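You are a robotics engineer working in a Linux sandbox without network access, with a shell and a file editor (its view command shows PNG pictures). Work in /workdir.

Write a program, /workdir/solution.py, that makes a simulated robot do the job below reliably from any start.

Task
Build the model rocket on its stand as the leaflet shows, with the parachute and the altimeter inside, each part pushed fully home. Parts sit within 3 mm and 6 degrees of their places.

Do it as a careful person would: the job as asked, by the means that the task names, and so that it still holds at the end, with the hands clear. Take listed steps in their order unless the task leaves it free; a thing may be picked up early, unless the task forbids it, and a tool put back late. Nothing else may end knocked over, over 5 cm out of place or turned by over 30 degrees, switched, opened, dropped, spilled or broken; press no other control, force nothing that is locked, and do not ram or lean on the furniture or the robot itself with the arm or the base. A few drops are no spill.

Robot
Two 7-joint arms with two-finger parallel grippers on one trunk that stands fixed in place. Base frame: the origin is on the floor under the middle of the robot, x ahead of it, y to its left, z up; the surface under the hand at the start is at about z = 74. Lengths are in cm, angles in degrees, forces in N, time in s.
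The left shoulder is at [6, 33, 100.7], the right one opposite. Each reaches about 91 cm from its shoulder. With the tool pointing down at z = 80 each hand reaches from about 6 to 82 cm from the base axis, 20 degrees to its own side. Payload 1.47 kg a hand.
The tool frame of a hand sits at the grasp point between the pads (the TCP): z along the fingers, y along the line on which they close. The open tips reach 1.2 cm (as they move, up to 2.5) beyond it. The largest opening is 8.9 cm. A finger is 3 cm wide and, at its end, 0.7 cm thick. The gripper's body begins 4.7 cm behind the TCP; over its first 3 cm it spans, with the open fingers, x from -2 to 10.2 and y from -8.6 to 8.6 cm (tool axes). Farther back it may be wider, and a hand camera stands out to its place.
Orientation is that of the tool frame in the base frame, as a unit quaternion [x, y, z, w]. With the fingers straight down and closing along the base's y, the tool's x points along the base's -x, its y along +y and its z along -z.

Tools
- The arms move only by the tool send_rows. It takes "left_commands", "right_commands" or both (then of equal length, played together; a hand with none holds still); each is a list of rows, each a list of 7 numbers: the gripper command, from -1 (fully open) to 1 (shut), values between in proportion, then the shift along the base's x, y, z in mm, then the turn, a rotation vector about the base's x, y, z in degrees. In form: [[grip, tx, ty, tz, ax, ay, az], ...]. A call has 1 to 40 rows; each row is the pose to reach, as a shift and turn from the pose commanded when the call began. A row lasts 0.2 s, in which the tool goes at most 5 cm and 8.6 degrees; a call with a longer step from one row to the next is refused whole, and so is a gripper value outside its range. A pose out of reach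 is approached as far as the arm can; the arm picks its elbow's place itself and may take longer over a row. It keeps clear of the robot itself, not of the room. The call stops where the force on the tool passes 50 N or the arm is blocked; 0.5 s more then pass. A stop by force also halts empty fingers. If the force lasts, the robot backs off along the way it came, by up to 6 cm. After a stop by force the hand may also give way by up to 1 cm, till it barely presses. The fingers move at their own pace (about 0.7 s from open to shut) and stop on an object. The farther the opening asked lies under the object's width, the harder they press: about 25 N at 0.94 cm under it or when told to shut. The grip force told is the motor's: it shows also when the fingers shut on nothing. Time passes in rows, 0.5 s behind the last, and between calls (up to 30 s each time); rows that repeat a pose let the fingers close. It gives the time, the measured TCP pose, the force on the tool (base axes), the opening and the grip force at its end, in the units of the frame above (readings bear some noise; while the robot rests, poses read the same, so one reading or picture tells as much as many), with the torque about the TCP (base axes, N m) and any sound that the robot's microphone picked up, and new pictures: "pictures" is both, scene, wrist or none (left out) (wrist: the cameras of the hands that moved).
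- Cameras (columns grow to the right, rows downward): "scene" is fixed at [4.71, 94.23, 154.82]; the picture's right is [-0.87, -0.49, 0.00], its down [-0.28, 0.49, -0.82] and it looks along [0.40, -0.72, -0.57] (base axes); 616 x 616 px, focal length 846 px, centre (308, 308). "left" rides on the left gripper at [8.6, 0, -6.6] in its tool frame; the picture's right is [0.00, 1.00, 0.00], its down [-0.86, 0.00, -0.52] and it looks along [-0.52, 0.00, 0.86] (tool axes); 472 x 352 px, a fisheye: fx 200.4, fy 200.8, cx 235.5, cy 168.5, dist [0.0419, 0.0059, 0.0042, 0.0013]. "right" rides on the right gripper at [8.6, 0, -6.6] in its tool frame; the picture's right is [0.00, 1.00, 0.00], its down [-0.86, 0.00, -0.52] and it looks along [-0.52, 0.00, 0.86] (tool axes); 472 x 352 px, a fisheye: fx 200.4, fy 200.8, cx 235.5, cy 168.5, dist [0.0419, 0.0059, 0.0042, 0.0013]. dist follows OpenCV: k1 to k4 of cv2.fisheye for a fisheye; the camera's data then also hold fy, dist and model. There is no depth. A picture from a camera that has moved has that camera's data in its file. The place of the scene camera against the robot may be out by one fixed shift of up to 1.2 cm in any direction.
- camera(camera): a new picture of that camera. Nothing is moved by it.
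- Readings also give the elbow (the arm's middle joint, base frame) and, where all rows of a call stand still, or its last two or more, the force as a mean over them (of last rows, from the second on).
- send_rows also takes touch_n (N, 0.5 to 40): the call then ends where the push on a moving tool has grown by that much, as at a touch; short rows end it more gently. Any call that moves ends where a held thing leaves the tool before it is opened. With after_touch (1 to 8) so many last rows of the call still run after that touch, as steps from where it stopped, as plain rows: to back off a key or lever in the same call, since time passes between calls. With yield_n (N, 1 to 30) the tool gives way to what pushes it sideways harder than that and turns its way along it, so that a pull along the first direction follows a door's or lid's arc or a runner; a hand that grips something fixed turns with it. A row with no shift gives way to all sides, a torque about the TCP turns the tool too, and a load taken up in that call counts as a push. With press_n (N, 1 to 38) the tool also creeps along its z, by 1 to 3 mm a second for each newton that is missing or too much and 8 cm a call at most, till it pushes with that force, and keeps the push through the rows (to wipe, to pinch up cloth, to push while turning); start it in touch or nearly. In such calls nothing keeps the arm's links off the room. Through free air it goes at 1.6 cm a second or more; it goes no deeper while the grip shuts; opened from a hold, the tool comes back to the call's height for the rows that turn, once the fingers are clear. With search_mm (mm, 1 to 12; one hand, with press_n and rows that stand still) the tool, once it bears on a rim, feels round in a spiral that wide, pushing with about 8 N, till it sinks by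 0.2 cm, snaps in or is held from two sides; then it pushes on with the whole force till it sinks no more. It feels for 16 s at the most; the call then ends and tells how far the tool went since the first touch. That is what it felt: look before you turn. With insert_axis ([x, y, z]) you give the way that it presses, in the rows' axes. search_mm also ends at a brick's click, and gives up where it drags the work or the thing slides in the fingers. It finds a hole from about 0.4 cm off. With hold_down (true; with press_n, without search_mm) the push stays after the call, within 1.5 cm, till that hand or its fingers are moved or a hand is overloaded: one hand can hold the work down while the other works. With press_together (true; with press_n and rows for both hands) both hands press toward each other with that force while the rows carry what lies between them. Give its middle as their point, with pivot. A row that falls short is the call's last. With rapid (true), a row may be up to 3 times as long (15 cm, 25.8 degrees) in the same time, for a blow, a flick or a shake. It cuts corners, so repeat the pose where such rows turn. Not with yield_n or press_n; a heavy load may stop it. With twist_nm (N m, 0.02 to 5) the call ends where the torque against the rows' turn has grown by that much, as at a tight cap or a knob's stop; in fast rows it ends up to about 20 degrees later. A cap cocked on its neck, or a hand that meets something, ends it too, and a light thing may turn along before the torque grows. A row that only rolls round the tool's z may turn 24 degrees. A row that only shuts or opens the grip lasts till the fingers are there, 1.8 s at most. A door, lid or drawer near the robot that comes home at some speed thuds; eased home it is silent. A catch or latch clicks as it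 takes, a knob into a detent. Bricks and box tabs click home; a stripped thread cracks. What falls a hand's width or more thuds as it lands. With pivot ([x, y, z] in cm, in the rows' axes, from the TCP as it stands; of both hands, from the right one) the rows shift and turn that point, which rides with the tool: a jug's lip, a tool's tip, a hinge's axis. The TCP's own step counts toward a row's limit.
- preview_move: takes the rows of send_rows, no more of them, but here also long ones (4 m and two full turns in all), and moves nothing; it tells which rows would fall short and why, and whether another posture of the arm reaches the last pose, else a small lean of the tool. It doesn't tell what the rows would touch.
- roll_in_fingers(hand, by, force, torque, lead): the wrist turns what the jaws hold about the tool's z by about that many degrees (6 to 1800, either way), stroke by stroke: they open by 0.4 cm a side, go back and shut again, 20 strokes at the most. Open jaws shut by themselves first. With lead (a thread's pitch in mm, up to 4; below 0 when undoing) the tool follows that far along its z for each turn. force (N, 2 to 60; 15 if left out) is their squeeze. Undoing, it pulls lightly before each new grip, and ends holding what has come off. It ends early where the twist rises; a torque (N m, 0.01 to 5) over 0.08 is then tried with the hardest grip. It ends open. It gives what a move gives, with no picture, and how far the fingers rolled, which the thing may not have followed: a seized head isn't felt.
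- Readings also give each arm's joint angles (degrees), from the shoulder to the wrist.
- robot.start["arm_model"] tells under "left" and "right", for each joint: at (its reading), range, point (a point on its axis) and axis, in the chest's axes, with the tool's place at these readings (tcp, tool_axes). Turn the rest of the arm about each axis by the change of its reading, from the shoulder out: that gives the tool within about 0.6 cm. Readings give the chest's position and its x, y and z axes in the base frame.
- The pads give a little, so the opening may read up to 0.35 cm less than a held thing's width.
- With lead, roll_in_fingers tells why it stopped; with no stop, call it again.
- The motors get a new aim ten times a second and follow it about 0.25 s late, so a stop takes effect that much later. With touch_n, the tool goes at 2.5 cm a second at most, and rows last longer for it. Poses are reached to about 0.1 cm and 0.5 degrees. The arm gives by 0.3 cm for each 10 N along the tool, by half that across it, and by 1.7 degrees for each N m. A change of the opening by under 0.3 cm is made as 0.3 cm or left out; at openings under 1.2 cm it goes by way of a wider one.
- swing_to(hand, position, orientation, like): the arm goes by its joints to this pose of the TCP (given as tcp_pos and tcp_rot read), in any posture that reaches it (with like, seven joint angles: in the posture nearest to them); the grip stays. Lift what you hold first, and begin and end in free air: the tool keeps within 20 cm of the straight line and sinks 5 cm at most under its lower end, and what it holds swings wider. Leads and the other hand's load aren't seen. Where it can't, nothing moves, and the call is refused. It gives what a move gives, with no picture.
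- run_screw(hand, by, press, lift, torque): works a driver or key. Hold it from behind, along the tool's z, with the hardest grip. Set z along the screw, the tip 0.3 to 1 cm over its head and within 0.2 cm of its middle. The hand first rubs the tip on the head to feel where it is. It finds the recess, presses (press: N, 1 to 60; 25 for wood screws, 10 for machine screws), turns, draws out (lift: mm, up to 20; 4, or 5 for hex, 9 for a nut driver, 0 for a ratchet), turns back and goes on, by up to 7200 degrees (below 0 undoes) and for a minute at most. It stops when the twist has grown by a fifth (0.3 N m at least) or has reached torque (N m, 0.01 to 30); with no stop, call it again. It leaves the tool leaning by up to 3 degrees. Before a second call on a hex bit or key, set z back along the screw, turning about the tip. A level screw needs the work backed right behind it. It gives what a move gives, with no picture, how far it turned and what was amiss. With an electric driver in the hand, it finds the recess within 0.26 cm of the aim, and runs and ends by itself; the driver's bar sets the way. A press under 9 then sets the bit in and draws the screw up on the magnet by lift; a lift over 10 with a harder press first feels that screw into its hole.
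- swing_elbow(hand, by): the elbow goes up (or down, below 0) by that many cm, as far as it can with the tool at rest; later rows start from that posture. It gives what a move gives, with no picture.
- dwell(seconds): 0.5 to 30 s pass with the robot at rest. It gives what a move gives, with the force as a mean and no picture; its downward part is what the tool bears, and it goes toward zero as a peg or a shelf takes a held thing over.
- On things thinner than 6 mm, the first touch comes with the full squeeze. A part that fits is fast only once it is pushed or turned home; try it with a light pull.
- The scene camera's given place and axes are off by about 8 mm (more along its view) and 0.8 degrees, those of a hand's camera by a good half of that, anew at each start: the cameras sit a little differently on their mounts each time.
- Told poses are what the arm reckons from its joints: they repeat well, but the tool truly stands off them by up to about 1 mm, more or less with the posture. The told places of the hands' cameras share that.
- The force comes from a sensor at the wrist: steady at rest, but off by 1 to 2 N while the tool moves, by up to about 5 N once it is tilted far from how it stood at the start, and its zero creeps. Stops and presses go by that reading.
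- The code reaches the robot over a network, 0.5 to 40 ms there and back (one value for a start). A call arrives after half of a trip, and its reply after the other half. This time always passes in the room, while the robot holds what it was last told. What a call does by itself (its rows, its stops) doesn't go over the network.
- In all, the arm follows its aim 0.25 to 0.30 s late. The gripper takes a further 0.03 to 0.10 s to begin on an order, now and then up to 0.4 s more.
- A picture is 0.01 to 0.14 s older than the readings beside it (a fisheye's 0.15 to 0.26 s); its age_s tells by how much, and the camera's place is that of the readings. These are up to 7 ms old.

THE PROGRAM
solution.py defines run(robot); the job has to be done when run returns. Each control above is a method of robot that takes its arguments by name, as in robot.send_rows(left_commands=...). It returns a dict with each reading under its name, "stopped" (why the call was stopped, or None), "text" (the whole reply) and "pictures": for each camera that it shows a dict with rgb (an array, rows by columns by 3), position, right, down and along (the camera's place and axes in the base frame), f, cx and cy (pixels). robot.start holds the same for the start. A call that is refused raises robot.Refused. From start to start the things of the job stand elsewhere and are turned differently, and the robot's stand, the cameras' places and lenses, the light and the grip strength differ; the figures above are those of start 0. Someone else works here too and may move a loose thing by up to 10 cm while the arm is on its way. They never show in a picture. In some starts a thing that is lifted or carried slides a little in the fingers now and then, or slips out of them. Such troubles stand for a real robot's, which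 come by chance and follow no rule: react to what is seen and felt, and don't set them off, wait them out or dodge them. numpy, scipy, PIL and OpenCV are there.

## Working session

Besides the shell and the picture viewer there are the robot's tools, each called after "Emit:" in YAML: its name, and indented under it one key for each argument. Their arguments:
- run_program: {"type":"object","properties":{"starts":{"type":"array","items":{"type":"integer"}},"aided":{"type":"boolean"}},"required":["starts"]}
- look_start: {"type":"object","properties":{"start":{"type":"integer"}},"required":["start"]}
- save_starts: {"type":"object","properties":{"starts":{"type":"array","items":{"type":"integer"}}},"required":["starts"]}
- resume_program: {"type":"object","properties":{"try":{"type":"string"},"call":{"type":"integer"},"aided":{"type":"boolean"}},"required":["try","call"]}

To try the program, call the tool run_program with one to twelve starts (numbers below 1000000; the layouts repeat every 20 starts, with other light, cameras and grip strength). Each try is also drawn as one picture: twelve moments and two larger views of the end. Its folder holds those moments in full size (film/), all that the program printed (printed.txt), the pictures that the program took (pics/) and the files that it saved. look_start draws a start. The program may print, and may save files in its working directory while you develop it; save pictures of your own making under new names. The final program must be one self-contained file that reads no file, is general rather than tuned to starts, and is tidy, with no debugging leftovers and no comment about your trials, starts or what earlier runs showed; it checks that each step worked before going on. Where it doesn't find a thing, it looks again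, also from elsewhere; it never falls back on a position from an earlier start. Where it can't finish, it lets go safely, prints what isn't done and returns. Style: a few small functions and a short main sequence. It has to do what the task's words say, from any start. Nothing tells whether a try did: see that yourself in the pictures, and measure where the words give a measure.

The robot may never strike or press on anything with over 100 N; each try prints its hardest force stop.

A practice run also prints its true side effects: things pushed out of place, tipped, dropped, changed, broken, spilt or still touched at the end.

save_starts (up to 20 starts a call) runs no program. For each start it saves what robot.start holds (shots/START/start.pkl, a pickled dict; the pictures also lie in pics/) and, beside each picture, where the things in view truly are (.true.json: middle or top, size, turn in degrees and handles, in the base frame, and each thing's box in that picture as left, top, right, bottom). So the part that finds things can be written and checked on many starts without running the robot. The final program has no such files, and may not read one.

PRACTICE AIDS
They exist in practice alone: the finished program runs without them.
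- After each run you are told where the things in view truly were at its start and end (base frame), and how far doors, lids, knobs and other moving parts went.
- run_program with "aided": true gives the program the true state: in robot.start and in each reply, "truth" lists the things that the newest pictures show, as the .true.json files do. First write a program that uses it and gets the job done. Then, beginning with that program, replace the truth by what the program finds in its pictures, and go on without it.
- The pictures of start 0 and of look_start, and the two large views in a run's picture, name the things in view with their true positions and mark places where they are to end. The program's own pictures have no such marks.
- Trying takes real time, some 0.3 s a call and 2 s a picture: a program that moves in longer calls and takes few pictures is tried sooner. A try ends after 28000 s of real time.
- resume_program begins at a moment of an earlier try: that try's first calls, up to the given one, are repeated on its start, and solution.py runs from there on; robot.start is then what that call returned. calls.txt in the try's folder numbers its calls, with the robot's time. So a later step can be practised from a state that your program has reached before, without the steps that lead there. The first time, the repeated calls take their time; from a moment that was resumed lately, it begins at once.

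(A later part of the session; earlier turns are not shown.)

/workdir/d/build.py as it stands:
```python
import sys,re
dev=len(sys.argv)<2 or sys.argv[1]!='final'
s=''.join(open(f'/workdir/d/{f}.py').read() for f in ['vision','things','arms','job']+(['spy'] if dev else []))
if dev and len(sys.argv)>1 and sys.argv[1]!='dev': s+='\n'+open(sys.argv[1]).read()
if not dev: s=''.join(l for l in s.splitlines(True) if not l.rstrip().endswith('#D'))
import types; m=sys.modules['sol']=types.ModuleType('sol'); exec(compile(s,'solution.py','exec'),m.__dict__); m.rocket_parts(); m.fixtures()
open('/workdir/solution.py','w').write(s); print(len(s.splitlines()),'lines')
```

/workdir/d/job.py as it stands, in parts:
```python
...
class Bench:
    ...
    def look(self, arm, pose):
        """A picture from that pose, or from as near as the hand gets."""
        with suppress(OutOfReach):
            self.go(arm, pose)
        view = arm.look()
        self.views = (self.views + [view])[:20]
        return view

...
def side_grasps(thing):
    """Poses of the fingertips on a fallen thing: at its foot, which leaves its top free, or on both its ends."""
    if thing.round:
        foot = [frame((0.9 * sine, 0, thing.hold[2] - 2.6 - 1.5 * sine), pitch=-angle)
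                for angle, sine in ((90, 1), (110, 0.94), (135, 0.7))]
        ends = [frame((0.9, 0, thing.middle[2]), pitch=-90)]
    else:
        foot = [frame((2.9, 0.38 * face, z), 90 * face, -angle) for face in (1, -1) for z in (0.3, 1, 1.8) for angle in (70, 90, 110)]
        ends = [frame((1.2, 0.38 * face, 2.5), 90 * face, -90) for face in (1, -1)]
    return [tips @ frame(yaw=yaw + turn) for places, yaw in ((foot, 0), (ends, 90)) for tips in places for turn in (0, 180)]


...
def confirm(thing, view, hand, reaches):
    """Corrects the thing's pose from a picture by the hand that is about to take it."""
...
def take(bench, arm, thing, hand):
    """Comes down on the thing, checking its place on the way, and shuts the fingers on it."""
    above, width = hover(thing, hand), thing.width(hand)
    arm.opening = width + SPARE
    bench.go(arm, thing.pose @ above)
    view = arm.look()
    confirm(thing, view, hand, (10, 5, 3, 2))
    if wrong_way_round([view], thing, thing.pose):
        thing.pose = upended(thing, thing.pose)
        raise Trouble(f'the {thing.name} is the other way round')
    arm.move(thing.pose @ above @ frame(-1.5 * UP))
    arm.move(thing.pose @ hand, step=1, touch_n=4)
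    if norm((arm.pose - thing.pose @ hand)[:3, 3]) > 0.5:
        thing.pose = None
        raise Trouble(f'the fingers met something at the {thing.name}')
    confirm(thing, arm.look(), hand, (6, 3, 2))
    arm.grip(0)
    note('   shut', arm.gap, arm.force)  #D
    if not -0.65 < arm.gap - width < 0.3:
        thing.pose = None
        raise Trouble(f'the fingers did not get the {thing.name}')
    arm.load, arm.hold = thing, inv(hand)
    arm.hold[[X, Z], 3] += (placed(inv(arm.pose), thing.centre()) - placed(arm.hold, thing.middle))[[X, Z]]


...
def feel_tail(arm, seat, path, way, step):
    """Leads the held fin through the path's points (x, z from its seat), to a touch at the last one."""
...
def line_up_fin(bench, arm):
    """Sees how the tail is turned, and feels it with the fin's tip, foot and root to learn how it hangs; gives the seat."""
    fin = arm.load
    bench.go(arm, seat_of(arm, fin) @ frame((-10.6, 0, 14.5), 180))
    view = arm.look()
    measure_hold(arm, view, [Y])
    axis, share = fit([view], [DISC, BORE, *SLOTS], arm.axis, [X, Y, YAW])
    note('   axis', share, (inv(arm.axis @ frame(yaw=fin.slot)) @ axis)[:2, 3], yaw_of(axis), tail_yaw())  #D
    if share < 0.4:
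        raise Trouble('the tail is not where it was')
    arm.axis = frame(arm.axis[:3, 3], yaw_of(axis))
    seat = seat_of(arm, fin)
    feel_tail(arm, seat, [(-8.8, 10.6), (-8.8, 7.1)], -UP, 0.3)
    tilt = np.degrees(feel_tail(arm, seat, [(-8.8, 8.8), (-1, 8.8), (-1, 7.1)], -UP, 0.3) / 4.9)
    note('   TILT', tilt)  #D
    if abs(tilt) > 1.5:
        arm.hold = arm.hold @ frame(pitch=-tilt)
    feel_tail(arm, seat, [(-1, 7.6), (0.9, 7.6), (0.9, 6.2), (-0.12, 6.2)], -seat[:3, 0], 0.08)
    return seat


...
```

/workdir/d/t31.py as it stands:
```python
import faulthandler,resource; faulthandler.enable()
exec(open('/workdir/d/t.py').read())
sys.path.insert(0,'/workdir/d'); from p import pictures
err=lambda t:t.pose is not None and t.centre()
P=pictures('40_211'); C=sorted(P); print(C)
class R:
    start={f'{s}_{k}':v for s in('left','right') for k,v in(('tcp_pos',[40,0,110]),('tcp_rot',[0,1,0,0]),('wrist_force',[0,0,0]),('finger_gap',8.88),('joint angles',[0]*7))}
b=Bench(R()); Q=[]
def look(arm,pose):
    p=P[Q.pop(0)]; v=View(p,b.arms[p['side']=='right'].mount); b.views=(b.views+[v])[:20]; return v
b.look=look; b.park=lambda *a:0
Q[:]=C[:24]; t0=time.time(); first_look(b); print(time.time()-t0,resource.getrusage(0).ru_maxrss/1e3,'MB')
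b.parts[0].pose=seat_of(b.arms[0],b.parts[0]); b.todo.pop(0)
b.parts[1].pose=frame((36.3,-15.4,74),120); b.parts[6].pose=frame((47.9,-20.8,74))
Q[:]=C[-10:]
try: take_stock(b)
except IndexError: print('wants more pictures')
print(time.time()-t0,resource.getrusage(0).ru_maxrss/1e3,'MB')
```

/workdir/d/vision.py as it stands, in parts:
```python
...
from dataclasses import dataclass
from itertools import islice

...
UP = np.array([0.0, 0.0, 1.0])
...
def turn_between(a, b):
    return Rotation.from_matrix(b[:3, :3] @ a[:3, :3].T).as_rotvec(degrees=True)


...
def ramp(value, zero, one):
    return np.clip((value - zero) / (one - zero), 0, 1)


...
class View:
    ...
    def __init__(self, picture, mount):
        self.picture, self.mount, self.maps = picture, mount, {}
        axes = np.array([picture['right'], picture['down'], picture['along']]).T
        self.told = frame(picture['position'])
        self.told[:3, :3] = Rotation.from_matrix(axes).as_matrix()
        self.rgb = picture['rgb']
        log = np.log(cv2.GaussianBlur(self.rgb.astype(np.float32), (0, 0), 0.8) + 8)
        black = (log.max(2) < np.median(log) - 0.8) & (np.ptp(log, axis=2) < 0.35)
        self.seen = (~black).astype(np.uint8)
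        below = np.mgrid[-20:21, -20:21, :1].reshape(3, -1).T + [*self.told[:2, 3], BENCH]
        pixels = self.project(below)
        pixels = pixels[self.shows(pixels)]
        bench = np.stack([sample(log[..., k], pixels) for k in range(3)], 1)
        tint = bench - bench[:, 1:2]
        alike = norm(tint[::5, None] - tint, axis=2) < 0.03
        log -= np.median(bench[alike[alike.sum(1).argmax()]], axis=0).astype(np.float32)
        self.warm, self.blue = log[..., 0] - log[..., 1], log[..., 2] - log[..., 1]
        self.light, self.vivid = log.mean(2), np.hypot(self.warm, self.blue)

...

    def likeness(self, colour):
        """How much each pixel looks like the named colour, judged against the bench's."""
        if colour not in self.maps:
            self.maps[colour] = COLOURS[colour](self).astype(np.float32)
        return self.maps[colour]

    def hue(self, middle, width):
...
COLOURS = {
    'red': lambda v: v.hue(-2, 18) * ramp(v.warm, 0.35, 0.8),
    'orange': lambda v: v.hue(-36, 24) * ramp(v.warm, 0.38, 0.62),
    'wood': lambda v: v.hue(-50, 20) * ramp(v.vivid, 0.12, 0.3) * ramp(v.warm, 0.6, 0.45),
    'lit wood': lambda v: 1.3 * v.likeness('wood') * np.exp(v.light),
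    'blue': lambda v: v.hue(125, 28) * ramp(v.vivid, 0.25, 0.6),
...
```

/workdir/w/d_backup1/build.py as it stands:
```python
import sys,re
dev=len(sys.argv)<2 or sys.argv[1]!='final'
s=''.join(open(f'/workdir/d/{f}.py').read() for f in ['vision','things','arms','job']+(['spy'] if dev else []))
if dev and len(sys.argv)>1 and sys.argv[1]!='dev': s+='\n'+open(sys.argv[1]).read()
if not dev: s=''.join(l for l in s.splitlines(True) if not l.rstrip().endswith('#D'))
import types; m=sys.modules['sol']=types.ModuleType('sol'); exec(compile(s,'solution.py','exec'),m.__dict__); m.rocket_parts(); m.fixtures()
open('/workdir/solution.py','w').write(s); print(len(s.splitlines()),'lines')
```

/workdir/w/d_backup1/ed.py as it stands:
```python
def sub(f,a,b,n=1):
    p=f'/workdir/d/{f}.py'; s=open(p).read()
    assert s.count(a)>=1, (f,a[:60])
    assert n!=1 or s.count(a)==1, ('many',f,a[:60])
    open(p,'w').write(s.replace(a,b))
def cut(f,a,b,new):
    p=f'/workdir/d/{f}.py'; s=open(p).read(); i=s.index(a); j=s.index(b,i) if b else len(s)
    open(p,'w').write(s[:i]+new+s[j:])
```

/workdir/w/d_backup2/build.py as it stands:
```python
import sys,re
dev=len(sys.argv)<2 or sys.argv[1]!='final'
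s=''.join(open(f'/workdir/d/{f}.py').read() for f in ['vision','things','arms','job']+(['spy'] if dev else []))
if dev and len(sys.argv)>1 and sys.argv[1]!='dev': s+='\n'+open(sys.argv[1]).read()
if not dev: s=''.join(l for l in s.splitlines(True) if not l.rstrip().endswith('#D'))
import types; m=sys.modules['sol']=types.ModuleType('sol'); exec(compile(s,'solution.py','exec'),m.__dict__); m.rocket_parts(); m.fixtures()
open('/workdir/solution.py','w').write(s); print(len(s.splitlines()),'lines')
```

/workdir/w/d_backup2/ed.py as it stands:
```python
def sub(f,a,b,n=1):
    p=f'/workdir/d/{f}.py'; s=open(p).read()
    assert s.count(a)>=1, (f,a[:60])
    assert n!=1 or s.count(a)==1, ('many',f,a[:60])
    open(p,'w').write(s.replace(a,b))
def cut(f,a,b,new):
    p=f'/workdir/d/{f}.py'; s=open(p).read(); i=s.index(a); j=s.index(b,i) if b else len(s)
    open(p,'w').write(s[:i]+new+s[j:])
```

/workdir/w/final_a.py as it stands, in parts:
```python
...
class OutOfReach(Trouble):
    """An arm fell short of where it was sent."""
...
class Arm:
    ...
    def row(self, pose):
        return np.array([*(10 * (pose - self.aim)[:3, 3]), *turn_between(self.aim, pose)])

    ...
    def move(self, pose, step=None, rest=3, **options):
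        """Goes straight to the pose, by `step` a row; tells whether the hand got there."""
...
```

```bash
cd /workdir && python3 -W ignore d/s.py 42 | cut -c1-150; grep -h 'entered\|home' runs/042*/out.txt | cut -c15-80; sed -n '71,84p' w/mon.txt | cut -c1-170; grep Mem w/mon.txt | awk '{print $3}' | sort -n | tail -1
```

```text
== 042_start62
 100  25  fin 1 1 left | EVENT pitch 0
 109  26  fin 1 1 left | TILT 0.35
 151  30  fin 2  right | confirm fin 2 0.78 [-0.78 -0.02 0. ] err [-0.66 -0.04 0. ] true [40.5, 15.3, 77.3] tilt 0/0
 153  30  fin 2  right | EVENT pitch 5
 162  31  fin 2  right | TROUBLE the fin 2 did not meet the tail
 198  38  fin 2  right | confirm fin 2 0.89 [ 1.11 -0.07 0. ] err [-0.17 0.21 0. ] true [35.9, -11.7, 76.5] tilt 0/0
 203  39  fin 2  right | EVENT pitch 5
 212  40  fin 2  right | touch [ 0. 0. -0.37]
 212  40  fin 2  right | TILT 4.29
 216  40  fin 2  right | touch [0.48 0. 0. ]
 256  44  fin 3 3 left | EVENT pitch -4
 266  45  fin 3 3 left | TILT -3.85
 297  47  fin 3 3 left | TROUBLE enough
 299  47  fin 3 3 left | END []
== 042_start67
 116  27  fin 1  right | EVENT pitch 0
 125  28  fin 1  right | TILT -0.60
 167  32  fin 2  right | EVENT pitch 5
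 176  33  fin 2  right | touch [ 0. 0. -0.4]
 176  33  fin 2  right | TILT 4.63
 180  33  fin 2  right | touch [ 0.66 -0. 0. ]
 198  33  fin 2  right | TURN -2.32
 221  37  fin 3 3 left | EVENT pitch -4
 231  38  fin 3 3 left | TILT -3.84
 235  38  fin 3 3 left | touch [-0.45 -0. 0. ]
 262  40  fin 3 3 left | TROUBLE enough
 264  40  fin 3 3 left | END []
== 042_start74
 115  27  fin 1 1 left | EVENT pitch 0
 124  28  fin 1 1 left | TILT -0.60
 166  32  fin 2 2 left | EVENT pitch 5
 176  33  fin 2 2 left | touch [ 0. 0. -0.4]
 176  33  fin 2 2 left | TILT 4.65
 218  37  fin 3 3 left | EVENT pitch -4
 227  38  fin 3 3 left | TILT -4.03
 231  38  fin 3 3 left | touch [-0.53 0. 0. ]
 258  40  fin 3 3 left | TROUBLE enough
 260  40  fin 3 3 left | END []
 entered fin 1 left 0 [-0.06 -0.04]
 home 0.10 [-1.7  2.   7.7]
 entered fin 2 right 0 [-0.    0.03]
 home 0.14 [-1.5 -1.7 10.8]
 entered fin 3 left 0 [-0.06  0.06]
 home 0.07 [-1.3  0.9  7.5]
 entered fin 1 right 0 [0.02 0.05]
 home 0.14 [-2.9 -2.1  9.9]
 entered fin 2 right 0 [-0.04  0.02]
 home 0.14 [-1.  -2.7 10.3]
 entered fin 3 left 0 [-0.01  0.02]
 home 0.08 [-1.1  2.5  9.9]
 entered fin 1 left 0 [-0.04  0.01]
 home 0.11 [-1.3  1.5  6.1]
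 entered fin 2 left 0 [0.07 0.02]
 home 0.11 [-1.2  1.7  6.6]
 entered fin 3 left 0 [ 0.03 -0.01]
 home 0.06 [-1.1  0.7  6.2]
15:40:28
Mem:            3984        1080        2625          13         514        2904
    1 16368  0.5 /process_api --firecracker-init --addr 0.0.0.0:2024 --max-ws-buffer-size 32768 --block-local-connections --log-vsock-port 5002 --cont
15:40:38
Mem:            3984        1110        2595          13         514        2874
    1 16368  0.5 /process_api --firecracker-init --addr 0.0.0.0:2024 --max-ws-buffer-size 32768 --block-local-connections --log-vsock-port 5002 --cont
1110
```

```bash
cd /workdir && python3 - <<'E'
import sys; sys.path.insert(0,'d')
from ed import *
sub('vision','from itertools import islice','from functools import lru_cache\nfrom itertools import islice')
sub('vision',"        self.picture, self.mount, self.maps = picture, mount, {}\n","        self.picture, self.mount = picture, mount\n")
sub('vision','''    def likeness(self, colour):
        """How much each pixel looks like the named colour, judged against the bench's."""
        if colour not in self.maps:
            self.maps[colour] = COLOURS[colour](self).astype(np.float32)
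        return self.maps[colour]
''','''    @lru_cache(maxsize=64)
    def likeness(self, colour):
        """How much each pixel looks like the named colour, judged against the bench's."""
        return COLOURS[colour](self).astype(np.float32)
''')
sub('job',"""    feel_tail(arm, seat, [(-8.8, 10.6), (-8.8, 7.1)], -UP, 0.3)
    tilt = np.degrees(feel_tail(arm, seat, [(-8.8, 8.8), (-1, 8.8), (-1, 7.1)], -UP, 0.3) / 4.9)
""","""    feel_tail(arm, seat, [(-8.4, 10.6), (-8.4, 7.1)], -UP, 0.3)
    tilt = np.degrees(feel_tail(arm, seat, [(-8.4, 8.8), (-1.4, 8.8), (-1.4, 7.1)], -UP, 0.3) / 4.1)
""")
sub('job',"[(-1, 7.6), (0.9, 7.6), (0.9, 6.2), (-0.12, 6.2)]","[(-1.4, 7.6), (1.2, 7.6), (1.2, 6.2), (-0.12, 6.2)]")
sub('job',"""    confirm(thing, arm.look(), hand, (6, 3, 2))
""","""    if thing.round:
        confirm(thing, arm.look(), hand, (6, 3, 2))
""")
E
grep -n "\.maps" d/vision.py d/job.py; python3 -W ignore d/t31.py 2>&1 | cut -c1-200 | grep MB; cat d/x5.py | tail -22; awk 'length>140' solution.py
```

```text
21.590020418167114 385.336 MB
35.69654154777527 501.912 MB
    if name == 'send_rows':
        side = 'left' if 'left_commands' in k else 'right'; arm = b.arms[side == 'right']; rows = k[side + '_commands']
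        if arm.load and DROP['done'][arm.load.name] < TIMES and arm.load.name in WHICH and b.todo[0] is arm.load and by_top(arm.hold) and arm.pose[2, 3] < 100 and not b.other_arm(arm).load:
            if DROP['at'] is None: DROP['at'], DROP['count'] = rng.randint(*SPAN), 0
            j = DROP['at'] - DROP['count']
            if 'touch_n' in k: j = 0
            if j < len(rows):
                DROP['done'][arm.load.name] += 1; DROP['at'] = None
                g = 1 - 2 * (arm.gap + 1.2) / WIDEST
                new = [list(r) for r in rows[:j + 2]]
                for r in new[max(j - 2, 0):]: r[0] = g
                r = spy.robot.send_rows(**{side + '_commands': new})
                r = spy.robot.send_rows(**{side + '_commands': [[1, 0, 0, 0, 0, 0, 0]] * 2})
                note('DROP', arm.load.name, r[side + '_tcp_pos'])
                return {**r, 'stopped': 'the held thing left the tool'}
            DROP['count'] += len(rows)
    return getattr(spy.robot, name)(**k)
import builtins
def print(*a, **k):
    if 'file' in k: builtins.print(*a, **k)
SEED, TIMES, SPAN, STOP = 0, 1, (7, 16), 'body tube'
WHICH = ['fin 1', 'fin 2', 'fin 3']
    'capped green': lambda v: np.maximum(v.likeness('green'), ramp(v.light, -0.3, -0.5) * cv2.dilate(v.likeness('green'), np.ones((25, 25)))),
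        if fallen: note('      guess', thing.name, placed(pose, thing.middle), pose[:3, 2], 'vote', vote, 'share', share, its_share, strayed)  #D
            if norm(self.row(p)) > 5 and not self.move(p, rest=0) and norm((self.pose - p)[:3, 3]) + norm(turn_between(self.pose, p)) / 3 > 5:
        if part.pose is not None: note('   stock', part.name, fit(views, part.pieces, part.pose, level(part.pose), (3, 2))[1], err(part))  #D
    note('DRAG', thing.name, middle, way, hand[:3, 3] - middle, hand[2, 2], yaw_of(hand), bench.room(placed(hand, hand_shape(0)), thing), bench.doubt(placed(hand, hand_shape(0))))  #D
            note('grasp', thing.name, arm.side, 'yaw', yaw_of(pose @ hand), 'up', (pose @ hand)[2, 2], 'rel', hand[2, 2], 'cost', cost, 'room', bench.room(placed(pose @ hand, hand_shape(thing.width(hand) + SPARE)), thing))  #D
        print('%4d %3d %5.0f' % (SPY['calls'], len(SPY['log']) - 1, SPY['t']), *[('%.2f' % x if isinstance(x, (float, np.floating)) else x) for x in a], file=f)
    return 'err %s true %s tilt %.0f/%s' % (c - t['centre'], t['centre'], np.degrees(np.arccos(np.clip(thing.pose[2, 2], -1, 1))), t['tilt'])
                            print(SPY['calls'], side[0], np.round(r[side + '_tcp_pos']), np.round(r[side + '_joint angles']), np.round(r[side + '_elbow']), *tags[1:], file=f)
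            extra = [l for l in r['text'].split('\n') if l and not l.startswith(('left_', 'right_', 'chest', 'time_s')) and 'joints allow' not in l]
            if name not in ('camera', 'preview_move') and (r['stopped'] or extra) and not (len(extra) == 1 and 'as much as was asked' in extra[0]):
                SPY['log'].append(dict(tag='%d %s' % (len(SPY['log']), tags[0]), pic=r['pictures'][side], side=side, truth=r.get('truth'), mount=b.arms[side == 'right'].mount,
                                       pos=self.last.get(side + '_tcp_pos'), quat=self.last.get(side + '_tcp_rot'), gap=self.last.get(side + '_finger_gap'), call=SPY['calls']))
```

```bash
cd /workdir && python3 - <<'E'
import sys; sys.path.insert(0,'d')
from ed import *
sub('vision',"""    'capped green': lambda v: np.maximum(v.likeness('green'), ramp(v.light, -0.3, -0.5) * cv2.dilate(v.likeness('green'), np.ones((25, 25)))),
""","""    'by green': lambda v: cv2.dilate(v.likeness('green'), np.ones((25, 25))),
    'capped green': lambda v: np.maximum(v.likeness('green'), ramp(v.light, -0.3, -0.5) * v.likeness('by green')),
""")
sub('arms',"""            if norm(self.row(p)) > 5 and not self.move(p, rest=0) and norm((self.pose - p)[:3, 3]) + norm(turn_between(self.pose, p)) / 3 > 5:
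                raise OutOfReach(f'the {self.side} arm does not get through')
""","""            if norm(self.row(p)) > 5 and not self.move(p, rest=0):
                if norm((self.pose - p)[:3, 3]) + norm(turn_between(self.pose, p)) / 3 > 5:
                    raise OutOfReach(f'the {self.side} arm does not get through')
""")
E
sed -i "s/^SEED, TIMES, SPAN, STOP = .*/SEED, TIMES, SPAN, STOP = 3, 1, (7, 18), 'body tube'/" d/x5.py; python3 d/build.py d/x5.py
```

```text
1245 lines
```

Emit:
run_program:
  starts: [61,63,69,71,79]
  aided: true

```text
start 61: the program ran to its end; ended at 2071 s after 1297 calls; force stops 0; side effects: none; picture: runs/043_start61/film.png
truly, at the start (base frame, cm): rocket fin middle [45.3, 26.0, 77.3], turned 32.0 degrees; rocket fin middle [47.7, 22.2, 77.3], turned 32.0 degrees; rocket fin middle [50.0, 18.4, 77.3], turned 32.0 degrees; white body tube middle [53.4, -11.0, 78.5], turned 125.0 degrees; packed parachute middle [31.2, -14.7, 76.4], turned 115.0 degrees; blue coupler middle [43.2, -6.1, 75.7], turned 55.0 degrees; rocket altimeter middle [58.7, 22.2, 75.7], turned 157.0 degrees; clear payload tube middle [64.8, -19.7, 76.8], turned -107.0 degrees; red nose cone middle [57.1, 5.5, 77.8], turned -6.0 degrees; fin holder middle [47.6, 22.1, 74.9], turned -58.0 degrees; rocket tail middle [43.1, 4.0, 79.0], turned -90.0 degrees; folded teal t-shirt middle [38.8, 54.8, 77.1], turned -89.0 degrees; folded teal t-shirt middle [39.1, 55.2, 75.0], turned -91.0 degrees; rocket leaflet middle [73.3, 7.9, 87.3], turned -84.0 degrees
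truly, at the end (base frame, cm): rocket fin middle [45.3, 25.9, 77.3], turned 32.0 degrees; rocket fin middle [47.7, 22.1, 77.3], turned 32.0 degrees; rocket fin middle [44.4, -18.7, 76.9], turned 135.0 degrees; white body tube middle [53.4, -11.0, 78.5], turned 125.0 degrees; packed parachute middle [31.2, -14.7, 76.4], turned 115.0 degrees; blue coupler middle [35.4, 17.1, 75.8], turned 61.0 degrees; rocket altimeter middle [58.7, 22.2, 75.7], turned 157.0 degrees; clear payload tube middle [64.8, -19.7, 76.8], turned -107.0 degrees; red nose cone middle [57.1, 5.5, 77.8], turned -6.0 degrees; folded teal t-shirt middle [38.8, 54.8, 77.1], turned -89.0 degrees; folded teal t-shirt middle [39.1, 55.2, 75.0], turned -91.0 degrees

start 63: the program ran to its end; ended at 2065 s after 1099 calls; force stops 0; side effects: rkt fin0 on the floor; picture: runs/043_start63/film.png
truly, at the start (base frame, cm): rocket fin middle [35.1, 16.4, 77.3], turned 9.0 degrees; rocket fin middle [35.8, 12.0, 77.3], turned 9.0 degrees; rocket fin middle [36.6, 7.6, 77.3], turned 9.0 degrees; white body tube middle [43.3, -23.3, 78.5], turned 64.0 degrees; packed parachute middle [32.5, -7.3, 76.4], turned -129.0 degrees; blue coupler middle [55.9, -20.2, 75.7], turned -139.0 degrees; rocket altimeter middle [61.1, -12.0, 75.7], turned 79.0 degrees; clear payload tube middle [32.9, -17.8, 76.8], turned -108.0 degrees; red nose cone middle [59.6, 6.6, 77.8], turned 18.0 degrees; rocket tail middle [48.1, -11.0, 79.0], turned -90.0 degrees; fin holder middle [35.7, 12.0, 74.9], turned -81.0 degrees; folded teal t-shirt middle [43.8, 39.8, 77.1], turned -89.0 degrees; rocket leaflet middle [77.6, -13.2, 87.3], turned -91.0 degrees; folded teal t-shirt middle [44.1, 40.2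, 75.0], turned -91.0 degrees
truly, at the end (base frame, cm): rocket fin middle [45.3, -6.8, 78.2], turned 120.0 degrees; rocket fin middle [52.6, -11.0, 78.2], turned 0.0 degrees; white body tube middle [43.3, -23.3, 78.5], turned 64.0 degrees; packed parachute middle [32.5, -7.3, 76.4], turned -129.0 degrees; blue coupler middle [55.9, -20.2, 75.7], turned -139.0 degrees; rocket altimeter middle [61.1, -12.0, 75.7], turned 79.0 degrees; clear payload tube middle [32.9, -17.8, 76.8], turned -108.0 degrees; red nose cone middle [59.6, 6.6, 77.8], turned 18.0 degrees; folded teal t-shirt middle [43.8, 39.8, 77.1], turned -89.0 degrees; folded teal t-shirt middle [44.1, 40.2, 75.0], turned -91.0 degrees

start 69: the program ran to its end; ended at 901 s after 513 calls; force stops 0; side effects: none; picture: runs/043_start69/film.png
truly, at the start (base frame, cm): rocket fin middle [37.8, 19.6, 77.3], turned 12.0 degrees; rocket fin middle [38.8, 15.2, 77.3], turned 12.0 degrees; rocket fin middle [39.7, 10.8, 77.3], turned 12.0 degrees; white body tube middle [33.1, -4.8, 78.5], turned 40.0 degrees; packed parachute middle [24.6, 1.7, 76.4], turned -36.0 degrees; blue coupler middle [43.1, -20.4, 75.7], turned 92.0 degrees; rocket altimeter middle [47.4, 28.9, 75.7], turned -16.0 degrees; clear payload tube middle [51.3, -19.3, 76.8], turned 51.0 degrees; red nose cone middle [52.3, 13.9, 77.8], turned -33.0 degrees; rocket tail middle [43.1, -1.0, 79.0], turned -90.0 degrees; rocket leaflet middle [69.1, 7.8, 87.3], turned -86.0 degrees; fin holder middle [38.7, 15.2, 74.9], turned -78.0 degrees; folded teal t-shirt middle [38.8, 49.8, 77.1], turned -89.0 degrees; folded teal t-shirt middle [39.1, 50.2, 75.0], turned -91.0 degrees
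truly, at the end (base frame, cm): rocket fin middle [40.3, -5.1, 78.2], turned -122.0 degrees; rocket fin middle [40.6, 3.3, 78.2], turned 118.0 degrees; rocket fin middle [47.7, -1.1, 78.2], turned -2.0 degrees; white body tube middle [35.3, -13.9, 78.5], turned 44.0 degrees; packed parachute middle [24.6, 1.7, 76.4], turned -36.0 degrees; blue coupler middle [43.1, -20.4, 75.7], turned 92.0 degrees; rocket altimeter middle [47.4, 28.9, 75.7], turned -16.0 degrees; clear payload tube middle [51.3, -19.3, 76.8], turned 51.0 degrees; red nose cone middle [52.3, 13.9, 77.8], turned -33.0 degrees; folded teal t-shirt middle [38.8, 49.8, 77.1], turned -89.0 degrees; folded teal t-shirt middle [39.1, 50.2, 75.0], turned -91.0 degrees

start 71: the program ran to its end; ended at 807 s after 468 calls; force stops 0; side effects: none; picture: runs/043_start71/film.png
truly, at the start (base frame, cm): rocket fin middle [36.5, 16.0, 77.3], turned 31.0 degrees; rocket fin middle [38.8, 12.1, 77.3], turned 31.0 degrees; rocket fin middle [41.1, 8.2, 77.3], turned 31.0 degrees; white body tube middle [67.0, 9.9, 78.5], turned 172.0 degrees; packed parachute middle [54.2, 8.7, 76.4], turned 103.0 degrees; blue coupler middle [57.3, -16.3, 75.7], turned -55.0 degrees; rocket altimeter middle [55.3, -4.9, 75.7], turned 132.0 degrees; clear payload tube middle [35.8, -28.5, 76.8], turned -108.0 degrees; red nose cone middle [50.9, 20.3, 77.8], turned 159.0 degrees; rocket tail middle [48.1, -6.0, 79.0], turned -90.0 degrees; fin holder middle [38.7, 12.0, 74.9], turned -59.0 degrees; folded teal t-shirt middle [43.8, 44.8, 77.1], turned -89.0 degrees; rocket leaflet middle [82.0, -5.2, 87.3], turned -89.0 degrees; folded teal t-shirt middle [44.1, 45.2, 75.0], turned -91.0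 degrees
truly, at the end (base frame, cm): rocket fin middle [45.3, -10.2, 78.2], turned -121.0 degrees; rocket fin middle [45.4, -1.8, 78.2], turned 119.0 degrees; rocket fin middle [52.7, -6.1, 78.2], turned -1.0 degrees; white body tube middle [67.0, 9.9, 78.5], turned 172.0 degrees; packed parachute middle [54.2, 8.7, 76.4], turned 103.0 degrees; blue coupler middle [57.3, -16.3, 75.7], turned -55.0 degrees; rocket altimeter middle [47.9, -21.1, 75.7], turned 117.0 degrees; clear payload tube middle [35.8, -28.5, 76.8], turned -108.0 degrees; red nose cone middle [50.9, 20.3, 77.8], turned 159.0 degrees; folded teal t-shirt middle [43.8, 44.8, 77.1], turned -89.0 degrees; folded teal t-shirt middle [44.1, 45.2, 75.0], turned -91.0 degrees

start 79: the program ran to its end; ended at 1354 s after 754 calls; force stops 0; side effects: none; picture: runs/043_start79/film.png
truly, at the start (base frame, cm): rocket fin middle [46.8, 27.3, 77.3], turned -3.0 degrees; rocket fin middle [46.6, 22.8, 77.3], turned -3.0 degrees; rocket fin middle [46.3, 18.3, 77.3], turned -3.0 degrees; white body tube middle [57.4, -33.1, 78.5], turned -27.0 degrees; packed parachute middle [59.7, 7.9, 76.4], turned -15.0 degrees; blue coupler middle [35.3, -18.7, 75.7], turned 68.0 degrees; rocket altimeter middle [46.1, 6.9, 75.7], turned -18.0 degrees; clear payload tube middle [57.7, -16.0, 76.8], turned 170.0 degrees; red nose cone middle [49.8, -14.4, 77.8], turned 7.0 degrees; rocket tail middle [53.1, -1.0, 79.0], turned -90.0 degrees; fin holder middle [46.5, 22.8, 74.9], turned -93.0 degrees; folded teal t-shirt middle [48.8, 49.8, 77.1], turned -89.0 degrees; folded teal t-shirt middle [49.1, 50.2, 75.0], turned -91.0 degrees
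truly, at the end (base frame, cm): rocket fin middle [50.3, -5.1, 78.2], turned -120.0 degrees; rocket fin middle [50.3, 3.2, 78.2], turned 120.0 degrees; rocket fin middle [57.6, -0.9, 78.2], turned 0.0 degrees; white body tube middle [57.4, -33.1, 78.5], turned -27.0 degrees; packed parachute middle [59.7, 7.9, 76.4], turned -15.0 degrees; blue coupler middle [35.3, -18.7, 75.7], turned 68.0 degrees; rocket altimeter middle [41.2, 8.5, 75.7], turned -21.0 degrees; clear payload tube middle [57.7, -16.0, 76.8], turned 170.0 degrees; red nose cone middle [49.8, -14.4, 77.8], turned 7.0 degrees; folded teal t-shirt middle [48.8, 49.8, 77.1], turned -89.0 degrees; folded teal t-shirt middle [49.1, 50.2, 75.0], turned -91.0 degrees; fin holder middle [46.7, 23.3, 74.9], turned -93.0 degrees
```

```bash
cd /workdir; python3 -W ignore d/s.py 43 | grep -E '==|TROUBLE|TILT|DRAG|entered|END|home' | grep -v 'slipped\|enough' | cut -c1-130
```

```text
== 043_start61
 242  58  fin 1 1 left | TROUBLE the fin 1 was not found
 320  76  fin 1 1 left | TILT 0.35
 388  77  fin 1 1 left | TILT 0.48
 443  77  fin 1 1 left | TROUBLE the fin 1 does not go in
 492  85  fin 1 1 left | TILT 0.14
 557  86  fin 1 1 left | TILT 0.33
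 616  86  fin 1 1 left | TROUBLE the fin 1 does not go in
 665  94  fin 1 1 left | TILT -0.28
 736  95  fin 1 1 left | TILT -0.39
 795  95  fin 1 1 left | TROUBLE the fin 1 does not go in
 844 103  fin 1 1 left | TILT 0.21
 905 104  fin 1 1 left | TILT 0.00
 962 104  fin 1 1 left | TROUBLE the fin 1 does not go in
1012 112  fin 1  right | TILT 0.28
1077 113  fin 1  right | TILT 0.14
1123 113  fin 1  right | TROUBLE the fin 1 does not go in
1173 121  fin 1  right | TILT -0.28
1235 122  fin 1  right | TILT -0.24
1288 122  fin 1  right | TROUBLE the fin 1 does not go in
1296 122  fin 1  right | END ['fin 1', 'fin 2', 'fin 3', 'body tube', 'parachute', 'coupler', 'altimeter', 'clear tube', 'nose con
== 043_start63
 197  43  fin 1 1 left | TILT 0.36
 308  60  fin 2  right | TILT -0.26
 479  95  fin 3 3 left | TROUBLE the fin 3 was not found
 602 127  fin 3 3 left | TROUBLE the fin 3 was not found
 725 159  fin 3 3 left | TROUBLE the fin 3 was not found
 848 191  fin 3 3 left | TROUBLE the fin 3 was not found
 971 223  fin 3 3 left | TROUBLE the fin 3 was not found
1094 255  fin 3 3 left | TROUBLE the fin 3 was not found
1096 255  fin 3 3 left | END ['fin 3', 'body tube', 'parachute', 'coupler', 'altimeter', 'clear tube', 'nose cone']
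== 043_start69
 216  45  fin 1  right | TILT -0.41
 325  62  fin 2  right | TILT -0.16
 471  84  fin 3  right | TILT 0.21
 510  86  fin 3  right | END []
== 043_start71
 212  45  fin 1  right | TILT 0.14
 320  62  fin 2  right | TILT 0.46
 432  79  fin 3 3 left | TILT -0.37
 465  81  fin 3 3 left | END []
== 043_start79
 179  40  fin 1 1 left | TILT 0.02
 301  61  fin 2  right | TILT 0.19
 405  80  fin 3 3 left | DRAG fin 3 [42.7 24.01 75.09] [-1. 0. 0.] [-0.8 0. 2.43] 1.00 90.00 0.29 0.11
 410  80  fin 3 3 left | TROUBLE there was no room to take the fin 3
 471  96  fin 3 3 left | DRAG fin 3 [42.26 24.07 75.03] [0. 1. 0.] [-1.17 -4.03 2.1 ] 0.87 165.00 0.23 0.11
 477  96  fin 3 3 left | TROUBLE there was no room to take the fin 3
 548 113  fin 3 3 left | TROUBLE the fin 3 has to be taken anew
 613 129  fin 3 3 left | DRAG fin 3 [39.59 23.43 74.4 ] [-0.97 0.26 0. ] [-0.77 0.21 2.43] 1.00 90.00 2.46 0.00
 618 129  fin 3 3 left | TROUBLE there was no room to take the fin 3
 712 148  fin 3 3 left | TILT 0.49
 751 150  fin 3 3 left | END []
```

```bash
cd /workdir; awk '$1>=100 && $1<=335' runs/043_start61/out.txt | grep -v '  z \|stock\|preview' | awk '!/guess/ || ($1>=275)' | cut -c1-175 | tail -42; awk '$1>=443 && $1<=495' runs/043_start61/out.txt | grep 'fin 1' | cut -c1-170
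```

```text
 116  26   204    >> send_rows []
 116  26   204 TROUBLE the fin 1 slipped out of the fingers
 124  28   213 seated fin 1 0.00 [0. 0. 0.] err [ 5.72 -9.5   1.3 ] true [42.0, 13.4, 76.9] tilt 0/90 [0.0]
 162  38   277 seek fin holder [47.66 21.95 74.8 ] err [ 0.01 -0.15 -0.1 ] true [47.6, 22.1, 74.9] tilt 0/0
 162  38   277 fins [0.56 0.54 0.   0.   0.31 0.21]
 176  42   313 seek fin 1 [41.72 12.84 76.5 ] NONE
 218  52   404 seek fin 1 [18.04 47.93 74.4 ] NONE
 242  58   450 TROUBLE the fin 1 was not found
 248  60   466 seated fin 1 0.00 [0. 0. 0.] err [ 5.89 -9.44  1.3 ] true [42.0, 13.4, 76.9] tilt 0/90 [0.0]
 286  70   529 seek fin holder [47.66 21.96 74.8 ] err [-0.01 -0.14 -0.1 ] true [47.6, 22.1, 74.9] tilt 0/0
 286  70   529 fins [0.5  0.5  0.   0.   0.29 0.18]
 286  70   529       guess fin 1 [41.72 12.85 76.5 ] [0. 0. 1.] vote 0.77 share 0.55 0.62 False
 286  70   529       guess fin 1 [43.62 14.2  75.18] [0.47 0.32 0.83] vote 0.63 share 0.46 0.54 True
 286  70   529       guess fin 1 [41.72 12.85 76.5 ] [0. 0. 1.] vote 0.62 share 0.54 0.62 False
 286  70   529       guess fin 1 [42.89 14.76 74.82] [-0.65 -0.25 -0.72] vote 0.58 share 0.33 0.38 False
 286  70   529       guess fin 1 [44.05 16.55 76.5 ] [0. 0. 1.] vote 0.57 share 0.22 0.23 False
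 286  70   529       guess fin 1 [41.72 12.85 76.5 ] [0. 0. 1.] vote 0.56 share 0.54 0.60 False
 286  70   529       guess fin 1 [44.62 13.01 76.22] [-0.56 -0.37 -0.74] vote 0.55 share 0.25 0.29 False
 286  70   529       guess fin 1 [44.3  12.78 75.23] [0.61 0.49 0.63] vote 0.55 share 0.25 0.29 True
 286  70   529       guess fin 1 [41.16 15.4  75.11] [0.86 0.41 0.3 ] vote 0.54 share 0.23 0.27 False
 286  70   529       guess fin 1 [43.5  14.11 75.49] [0.64 0.49 0.59] vote 0.51 share 0.55 0.65 True
 300  74   563       guess fin 1 [41.61 13.07 76.5 ] [0. 0. 1.] vote 0.84 share 0.41 0.48 False
 300  74   563       guess fin 1 [44.3  14.63 75.97] [0.09 0.06 0.99] vote 0.69 share 0.22 0.26 True
 300  74   563       guess fin 1 [41.84 13.11 76.46] [-0.4  -0.15  0.9 ] vote 0.54 share 0.41 0.48 True
 300  74   563       guess fin 1 [40.82 15.38 73.23] [-0.86 -0.51 -0.02] vote 0.53 share 0.26 0.31 True
 300  74   563       guess fin 1 [43.33 11.12 74.4 ] [-0.86 -0.51  0.  ] vote 0.52 share 0.30 0.33 False
 300  74   563       guess fin 1 [41.44 14.26 76.59] [0.86 0.51 0.  ] vote 0.51 share 0.29 0.34 False
 300  74   563       guess fin 1 [44.03 12.96 76.64] [0.42 0.76 0.49] vote 0.50 share 0.17 0.20 False
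 300  74   563       guess fin 1 [44.75 12.29 76.5 ] [0. 0. 1.] vote 0.50 share 0.11 0.11 False
 300  74   563       guess fin 1 [44.23 14.58 75.9 ] [0.12 0.09 0.99] vote 0.49 share 0.21 0.25 True
 300  74   563       guess fin 1 [42.77 14.4  73.7 ] [-0.01 -0.91  0.41] vote 0.48 share 0.22 0.26 True
 300  74   563       guess fin 1 [41.84 13.1  76.45] [-0.4  -0.15  0.9 ] vote 0.40 share 0.41 0.48 True
 300  74   563 seek fin 1 [41.72 12.85 76.5 ] err [-0.39 -0.33 -0.4 ] true [42.0, 13.4, 76.9] tilt 0/90
 303  74   578 grasp fin 1 left yaw 27.89 up 1.00 rel 1.00 cost 0.90 room 1.20
 306  75   583    confirm fin 1 0.60 [-0.87  0.08  0.  ] err [ 0.38  0.07 -0.4 ] true [42.0, 13.4, 76.9] tilt 0/90
 309  75   589    shut 0.41 [-0.8 -0.6  0.4]
 315  76   599    in hand fin 1 0.24 [ 0.   -0.11 -0.  ] gap 0.41 TRUE [ 0.4  -0.01  0.43] tilt 90
 315  76   599    axis 0.70 [0.01 0.01] 0.01 [0.0]
 317  76   605    touch [0.   0.   0.06] [-1.2 -0.4  0.6]
 320  76   610    touch [ 0.    0.   -0.03] [-1.1 -0.6  0.6]
 320  76   610    TILT 0.35
 324  76   621    touch [0.86 0.   0.  ] [-0.2 -0.2  0.2]
 443  77   780 TROUBLE the fin 1 does not go in
 443  77   780 aside fin 1 [ 40.19 -10.86  74.  ] 120.00
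 473  83   830    stock fin 1 0.58 err [ 0.15 -0.45 -0.4 ] true [41.5, -13.0, 76.9] tilt 0/90
 476  83   837 grasp fin 1 left yaw 119.90 up 1.00 rel 1.00 cost 0.35 room 2.94
 479  84   844    confirm fin 1 0.63 [-0.81 -0.17  0.  ] err [-0.25  0.26 -0.4 ] true [41.5, -13.0, 76.9] tilt 0/90
 487  85   857    in hand fin 1 0.26 [-0.   -0.09  0.  ] gap 0.41 TRUE [ 0.38 -0.02  0.43] tilt 90
```

```bash
cd /workdir && wc -l d/*.py && cat d/things.py
```

```text
   137 d/arms.py
     7 d/build.py
    14 d/e.py
     8 d/ed.py
    20 d/j.py
   574 d/job.py
    25 d/mk8.py
    17 d/p.py
    22 d/s.py
    88 d/spy.py
    25 d/t.py
    17 d/t1.py
    26 d/t10.py
    17 d/t11.py
     7 d/t12.py
    30 d/t13.py
    13 d/t14.py
    11 d/t15.py
    16 d/t16.py
    13 d/t17.py
     8 d/t18.py
    10 d/t19.py
    16 d/t2.py
     8 d/t20.py
    11 d/t21.py
    20 d/t22.py
    41 d/t23.py
    11 d/t24.py
    21 d/t25.py
    23 d/t26.py
    16 d/t27.py
    26 d/t28.py
    30 d/t29.py
    20 d/t3.py
    24 d/t30.py
    18 d/t31.py
    20 d/t32.py
     8 d/t4.py
    19 d/t5.py
    45 d/t6.py
    25 d/t7.py
    30 d/t8.py
    20 d/t9.py
    86 d/things.py
    14 d/v.py
   328 d/vision.py
    25 d/x1.py
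    49 d/x2.py
    27 d/x3.py
     3 d/x4.py
    31 d/x5.py
    29 d/x6.py
    35 d/x7.py
    13 d/x8.py
     9 d/x9.py
  2206 total


# ---------------------------------------------------------------- the things

DISC = Piece('lit wood', turned((4.6, 1.0)))
BORE = Piece('dark', turned((0.9, 8.8)))
SLOTS = [Piece('grey', placed(frame(yaw=yaw), plate([(1.85, 1.2), (2.49, 1.2), (2.49, 6.8), (1.85, 6.8)], 1.29)))
         for yaw in (0, 120, 240)]


@dataclass(eq=False)
class Thing:
    name: str
    pieces: list                # with its foot at the origin
    hold: tuple = (0, 0, 0)     # where the TCP goes to take it from its top
    seat: float = 0.0           # its foot's height over the bench in the rocket
    mouth: float = 0.0          # the height at which its foot enters
    push: float = 12.0          # what presses it home; 0 if it is let fall to its seat
    slot: float = None          # a fin's direction from the rocket's axis
    round: bool = True
    rolls: tuple = (0, 40, 90)  # the ways in which it can come to rest that look different
    colour: str = None          # by which it is sought, if not that of its first piece
    ridges: tuple = ()          # corner points of what stands out from its pieces
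    pose: np.ndarray = None     # None while its place isn't known
    dragged: tuple = (0, 0, 0)  # the way in which it was last drawn over the bench
    missed: tuple = ()          # the poses in which a hand has failed to get it

    def __post_init__(self):
        self.corners = np.concatenate([piece.corners for piece in self.pieces])
        self.middle = (self.corners.min(0) + self.corners.max(0)) / 2
        self.solids = [np.unique(ConvexHull(np.vstack([corners, corners * [1, 1, 0]])).equations.round(3), axis=0)
                       for corners in (self.corners, *self.ridges)]

    def centre(self):
        return placed(self.pose, self.middle)

    def top(self):
        return placed(self.pose, self.corners)[:, 2].max()

    def distance(self, points):
        points = placed(inv(self.pose), points)
        return np.min([(points @ faces[:, :3].T + faces[:, 3]).max(1) for faces in self.solids], 0)

    def underside(self, pose):
        """How far it reaches under the origin of that pose."""
        return max(-(self.corners @ pose[2, :3]).min(), 0)

    def width(self, hand):
        """Between the fingers of a hand that has this pose in the thing's frame."""
        return np.ptp(self.corners @ hand[:3, 1])

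    def attitudes(self, fallen):
        """Its poses at rest over the origin."""
        poses = [frame(yaw=yaw, roll=roll) for roll in (self.rolls if fallen else [0])
                 for yaw in range(0, 360, 360 if self.round and roll % 180 == 0 else 15)]
        return [frame(self.underside(pose) * UP - placed(pose, self.middle) * [1, 1, 0]) @ pose for pose in poses]


def fixtures():
    return (Thing('stand', [DISC]), Thing('tail', [Piece('grey', turned((2.4, 8.8)))]),
            Thing('fin holder', [Piece('lit wood', plate([(-4, 0.8), (0, 0.8), (4, 0.8)], 14))], round=False,
                  ridges=[plate([(-2.3, 1.7), (2.3, 1.7)], 1.2) + (0, y, 0) for y in (-4.5, 0, 4.5)]))


def rocket_parts():
    """In the leaflet's order."""
    fin = [Piece('red', plate([(0.1, 0), (5.8, 0), (5.8, 1.7), (0.8, 5), (0.1, 5)], 0.4)),
           Piece('red', plate([(0, 0), (0.3, 0), (0.3, 5), (0, 5)], 0.8))]
    tube = [Piece('white', turned((2.16, 0), (2.16, 9))), Piece('dark', turned((1.93, 9))),
            Piece('red', turned((2.16, 1.35), (2.16, 2.05))), Piece('red', turned((2.16, 6.93), (2.16, 7.63)))]
    parachute = [Piece('orange', turned((1.25, 0), (1.6, 0.6), (1.6, 4.36), (1.48, 4.8)))]
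    coupler = [Piece('blue', turned((1.72, 0), (1.92, 0.4), (1.92, 3.1), (1.8, 3.47))),
               Piece('blue', turned((2.15, 1.2), (2.15, 2.4))), Piece('dark', turned((1.17, 3.47)))]
    altimeter = [Piece('green', turned((1.09, 0), (1.09, 2.68))), Piece('dark', turned((1.09, 2.68), (1.09, 3.24))),
                 Piece('red', turned((0.27, 3.3)))]
    nose = [Piece('red', turned((2.15, 1.25), (2.13, 3.2), (2.0, 4.2), (1.69, 5.2), (1.17, 6.2), (0.64, 7.0), (0.05, 7.75))),
            Piece('red', turned((1.72, 0), (1.92, 0.4), (1.92, 1.25)))]
    return [
        *(Thing(f'fin {n + 1}', fin, (2.6, 0, 3.76), 1.7, 6.8, 6.0, 120 * n, False, (0, 90, -90)) for n in range(3)),
        Thing('body tube', tube, (0, 0, 7.0), 6.8, 8.8),
        Thing('parachute', parachute, (0, 0, 6.3), 8.8, 15.8, 0.0),
        Thing('coupler', coupler, (0, 0, 3.7), 14.6, 15.8, rolls=(0, 40, 90, 180)),
        Thing('altimeter', altimeter, (0, 0, 3.9), 17.0, 18.1, 6.0, rolls=(0, 40, 90, 180), colour='capped green'),
        Thing('clear tube', [Piece('tinted', turned((2.14, 0), (2.14, 5.6)))], (0, 0, 4.2), 17.0, 18.1, colour='clear'),
        Thing('nose cone', nose, (0, 0, 3.75), 21.35, 22.6),
    ]
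```

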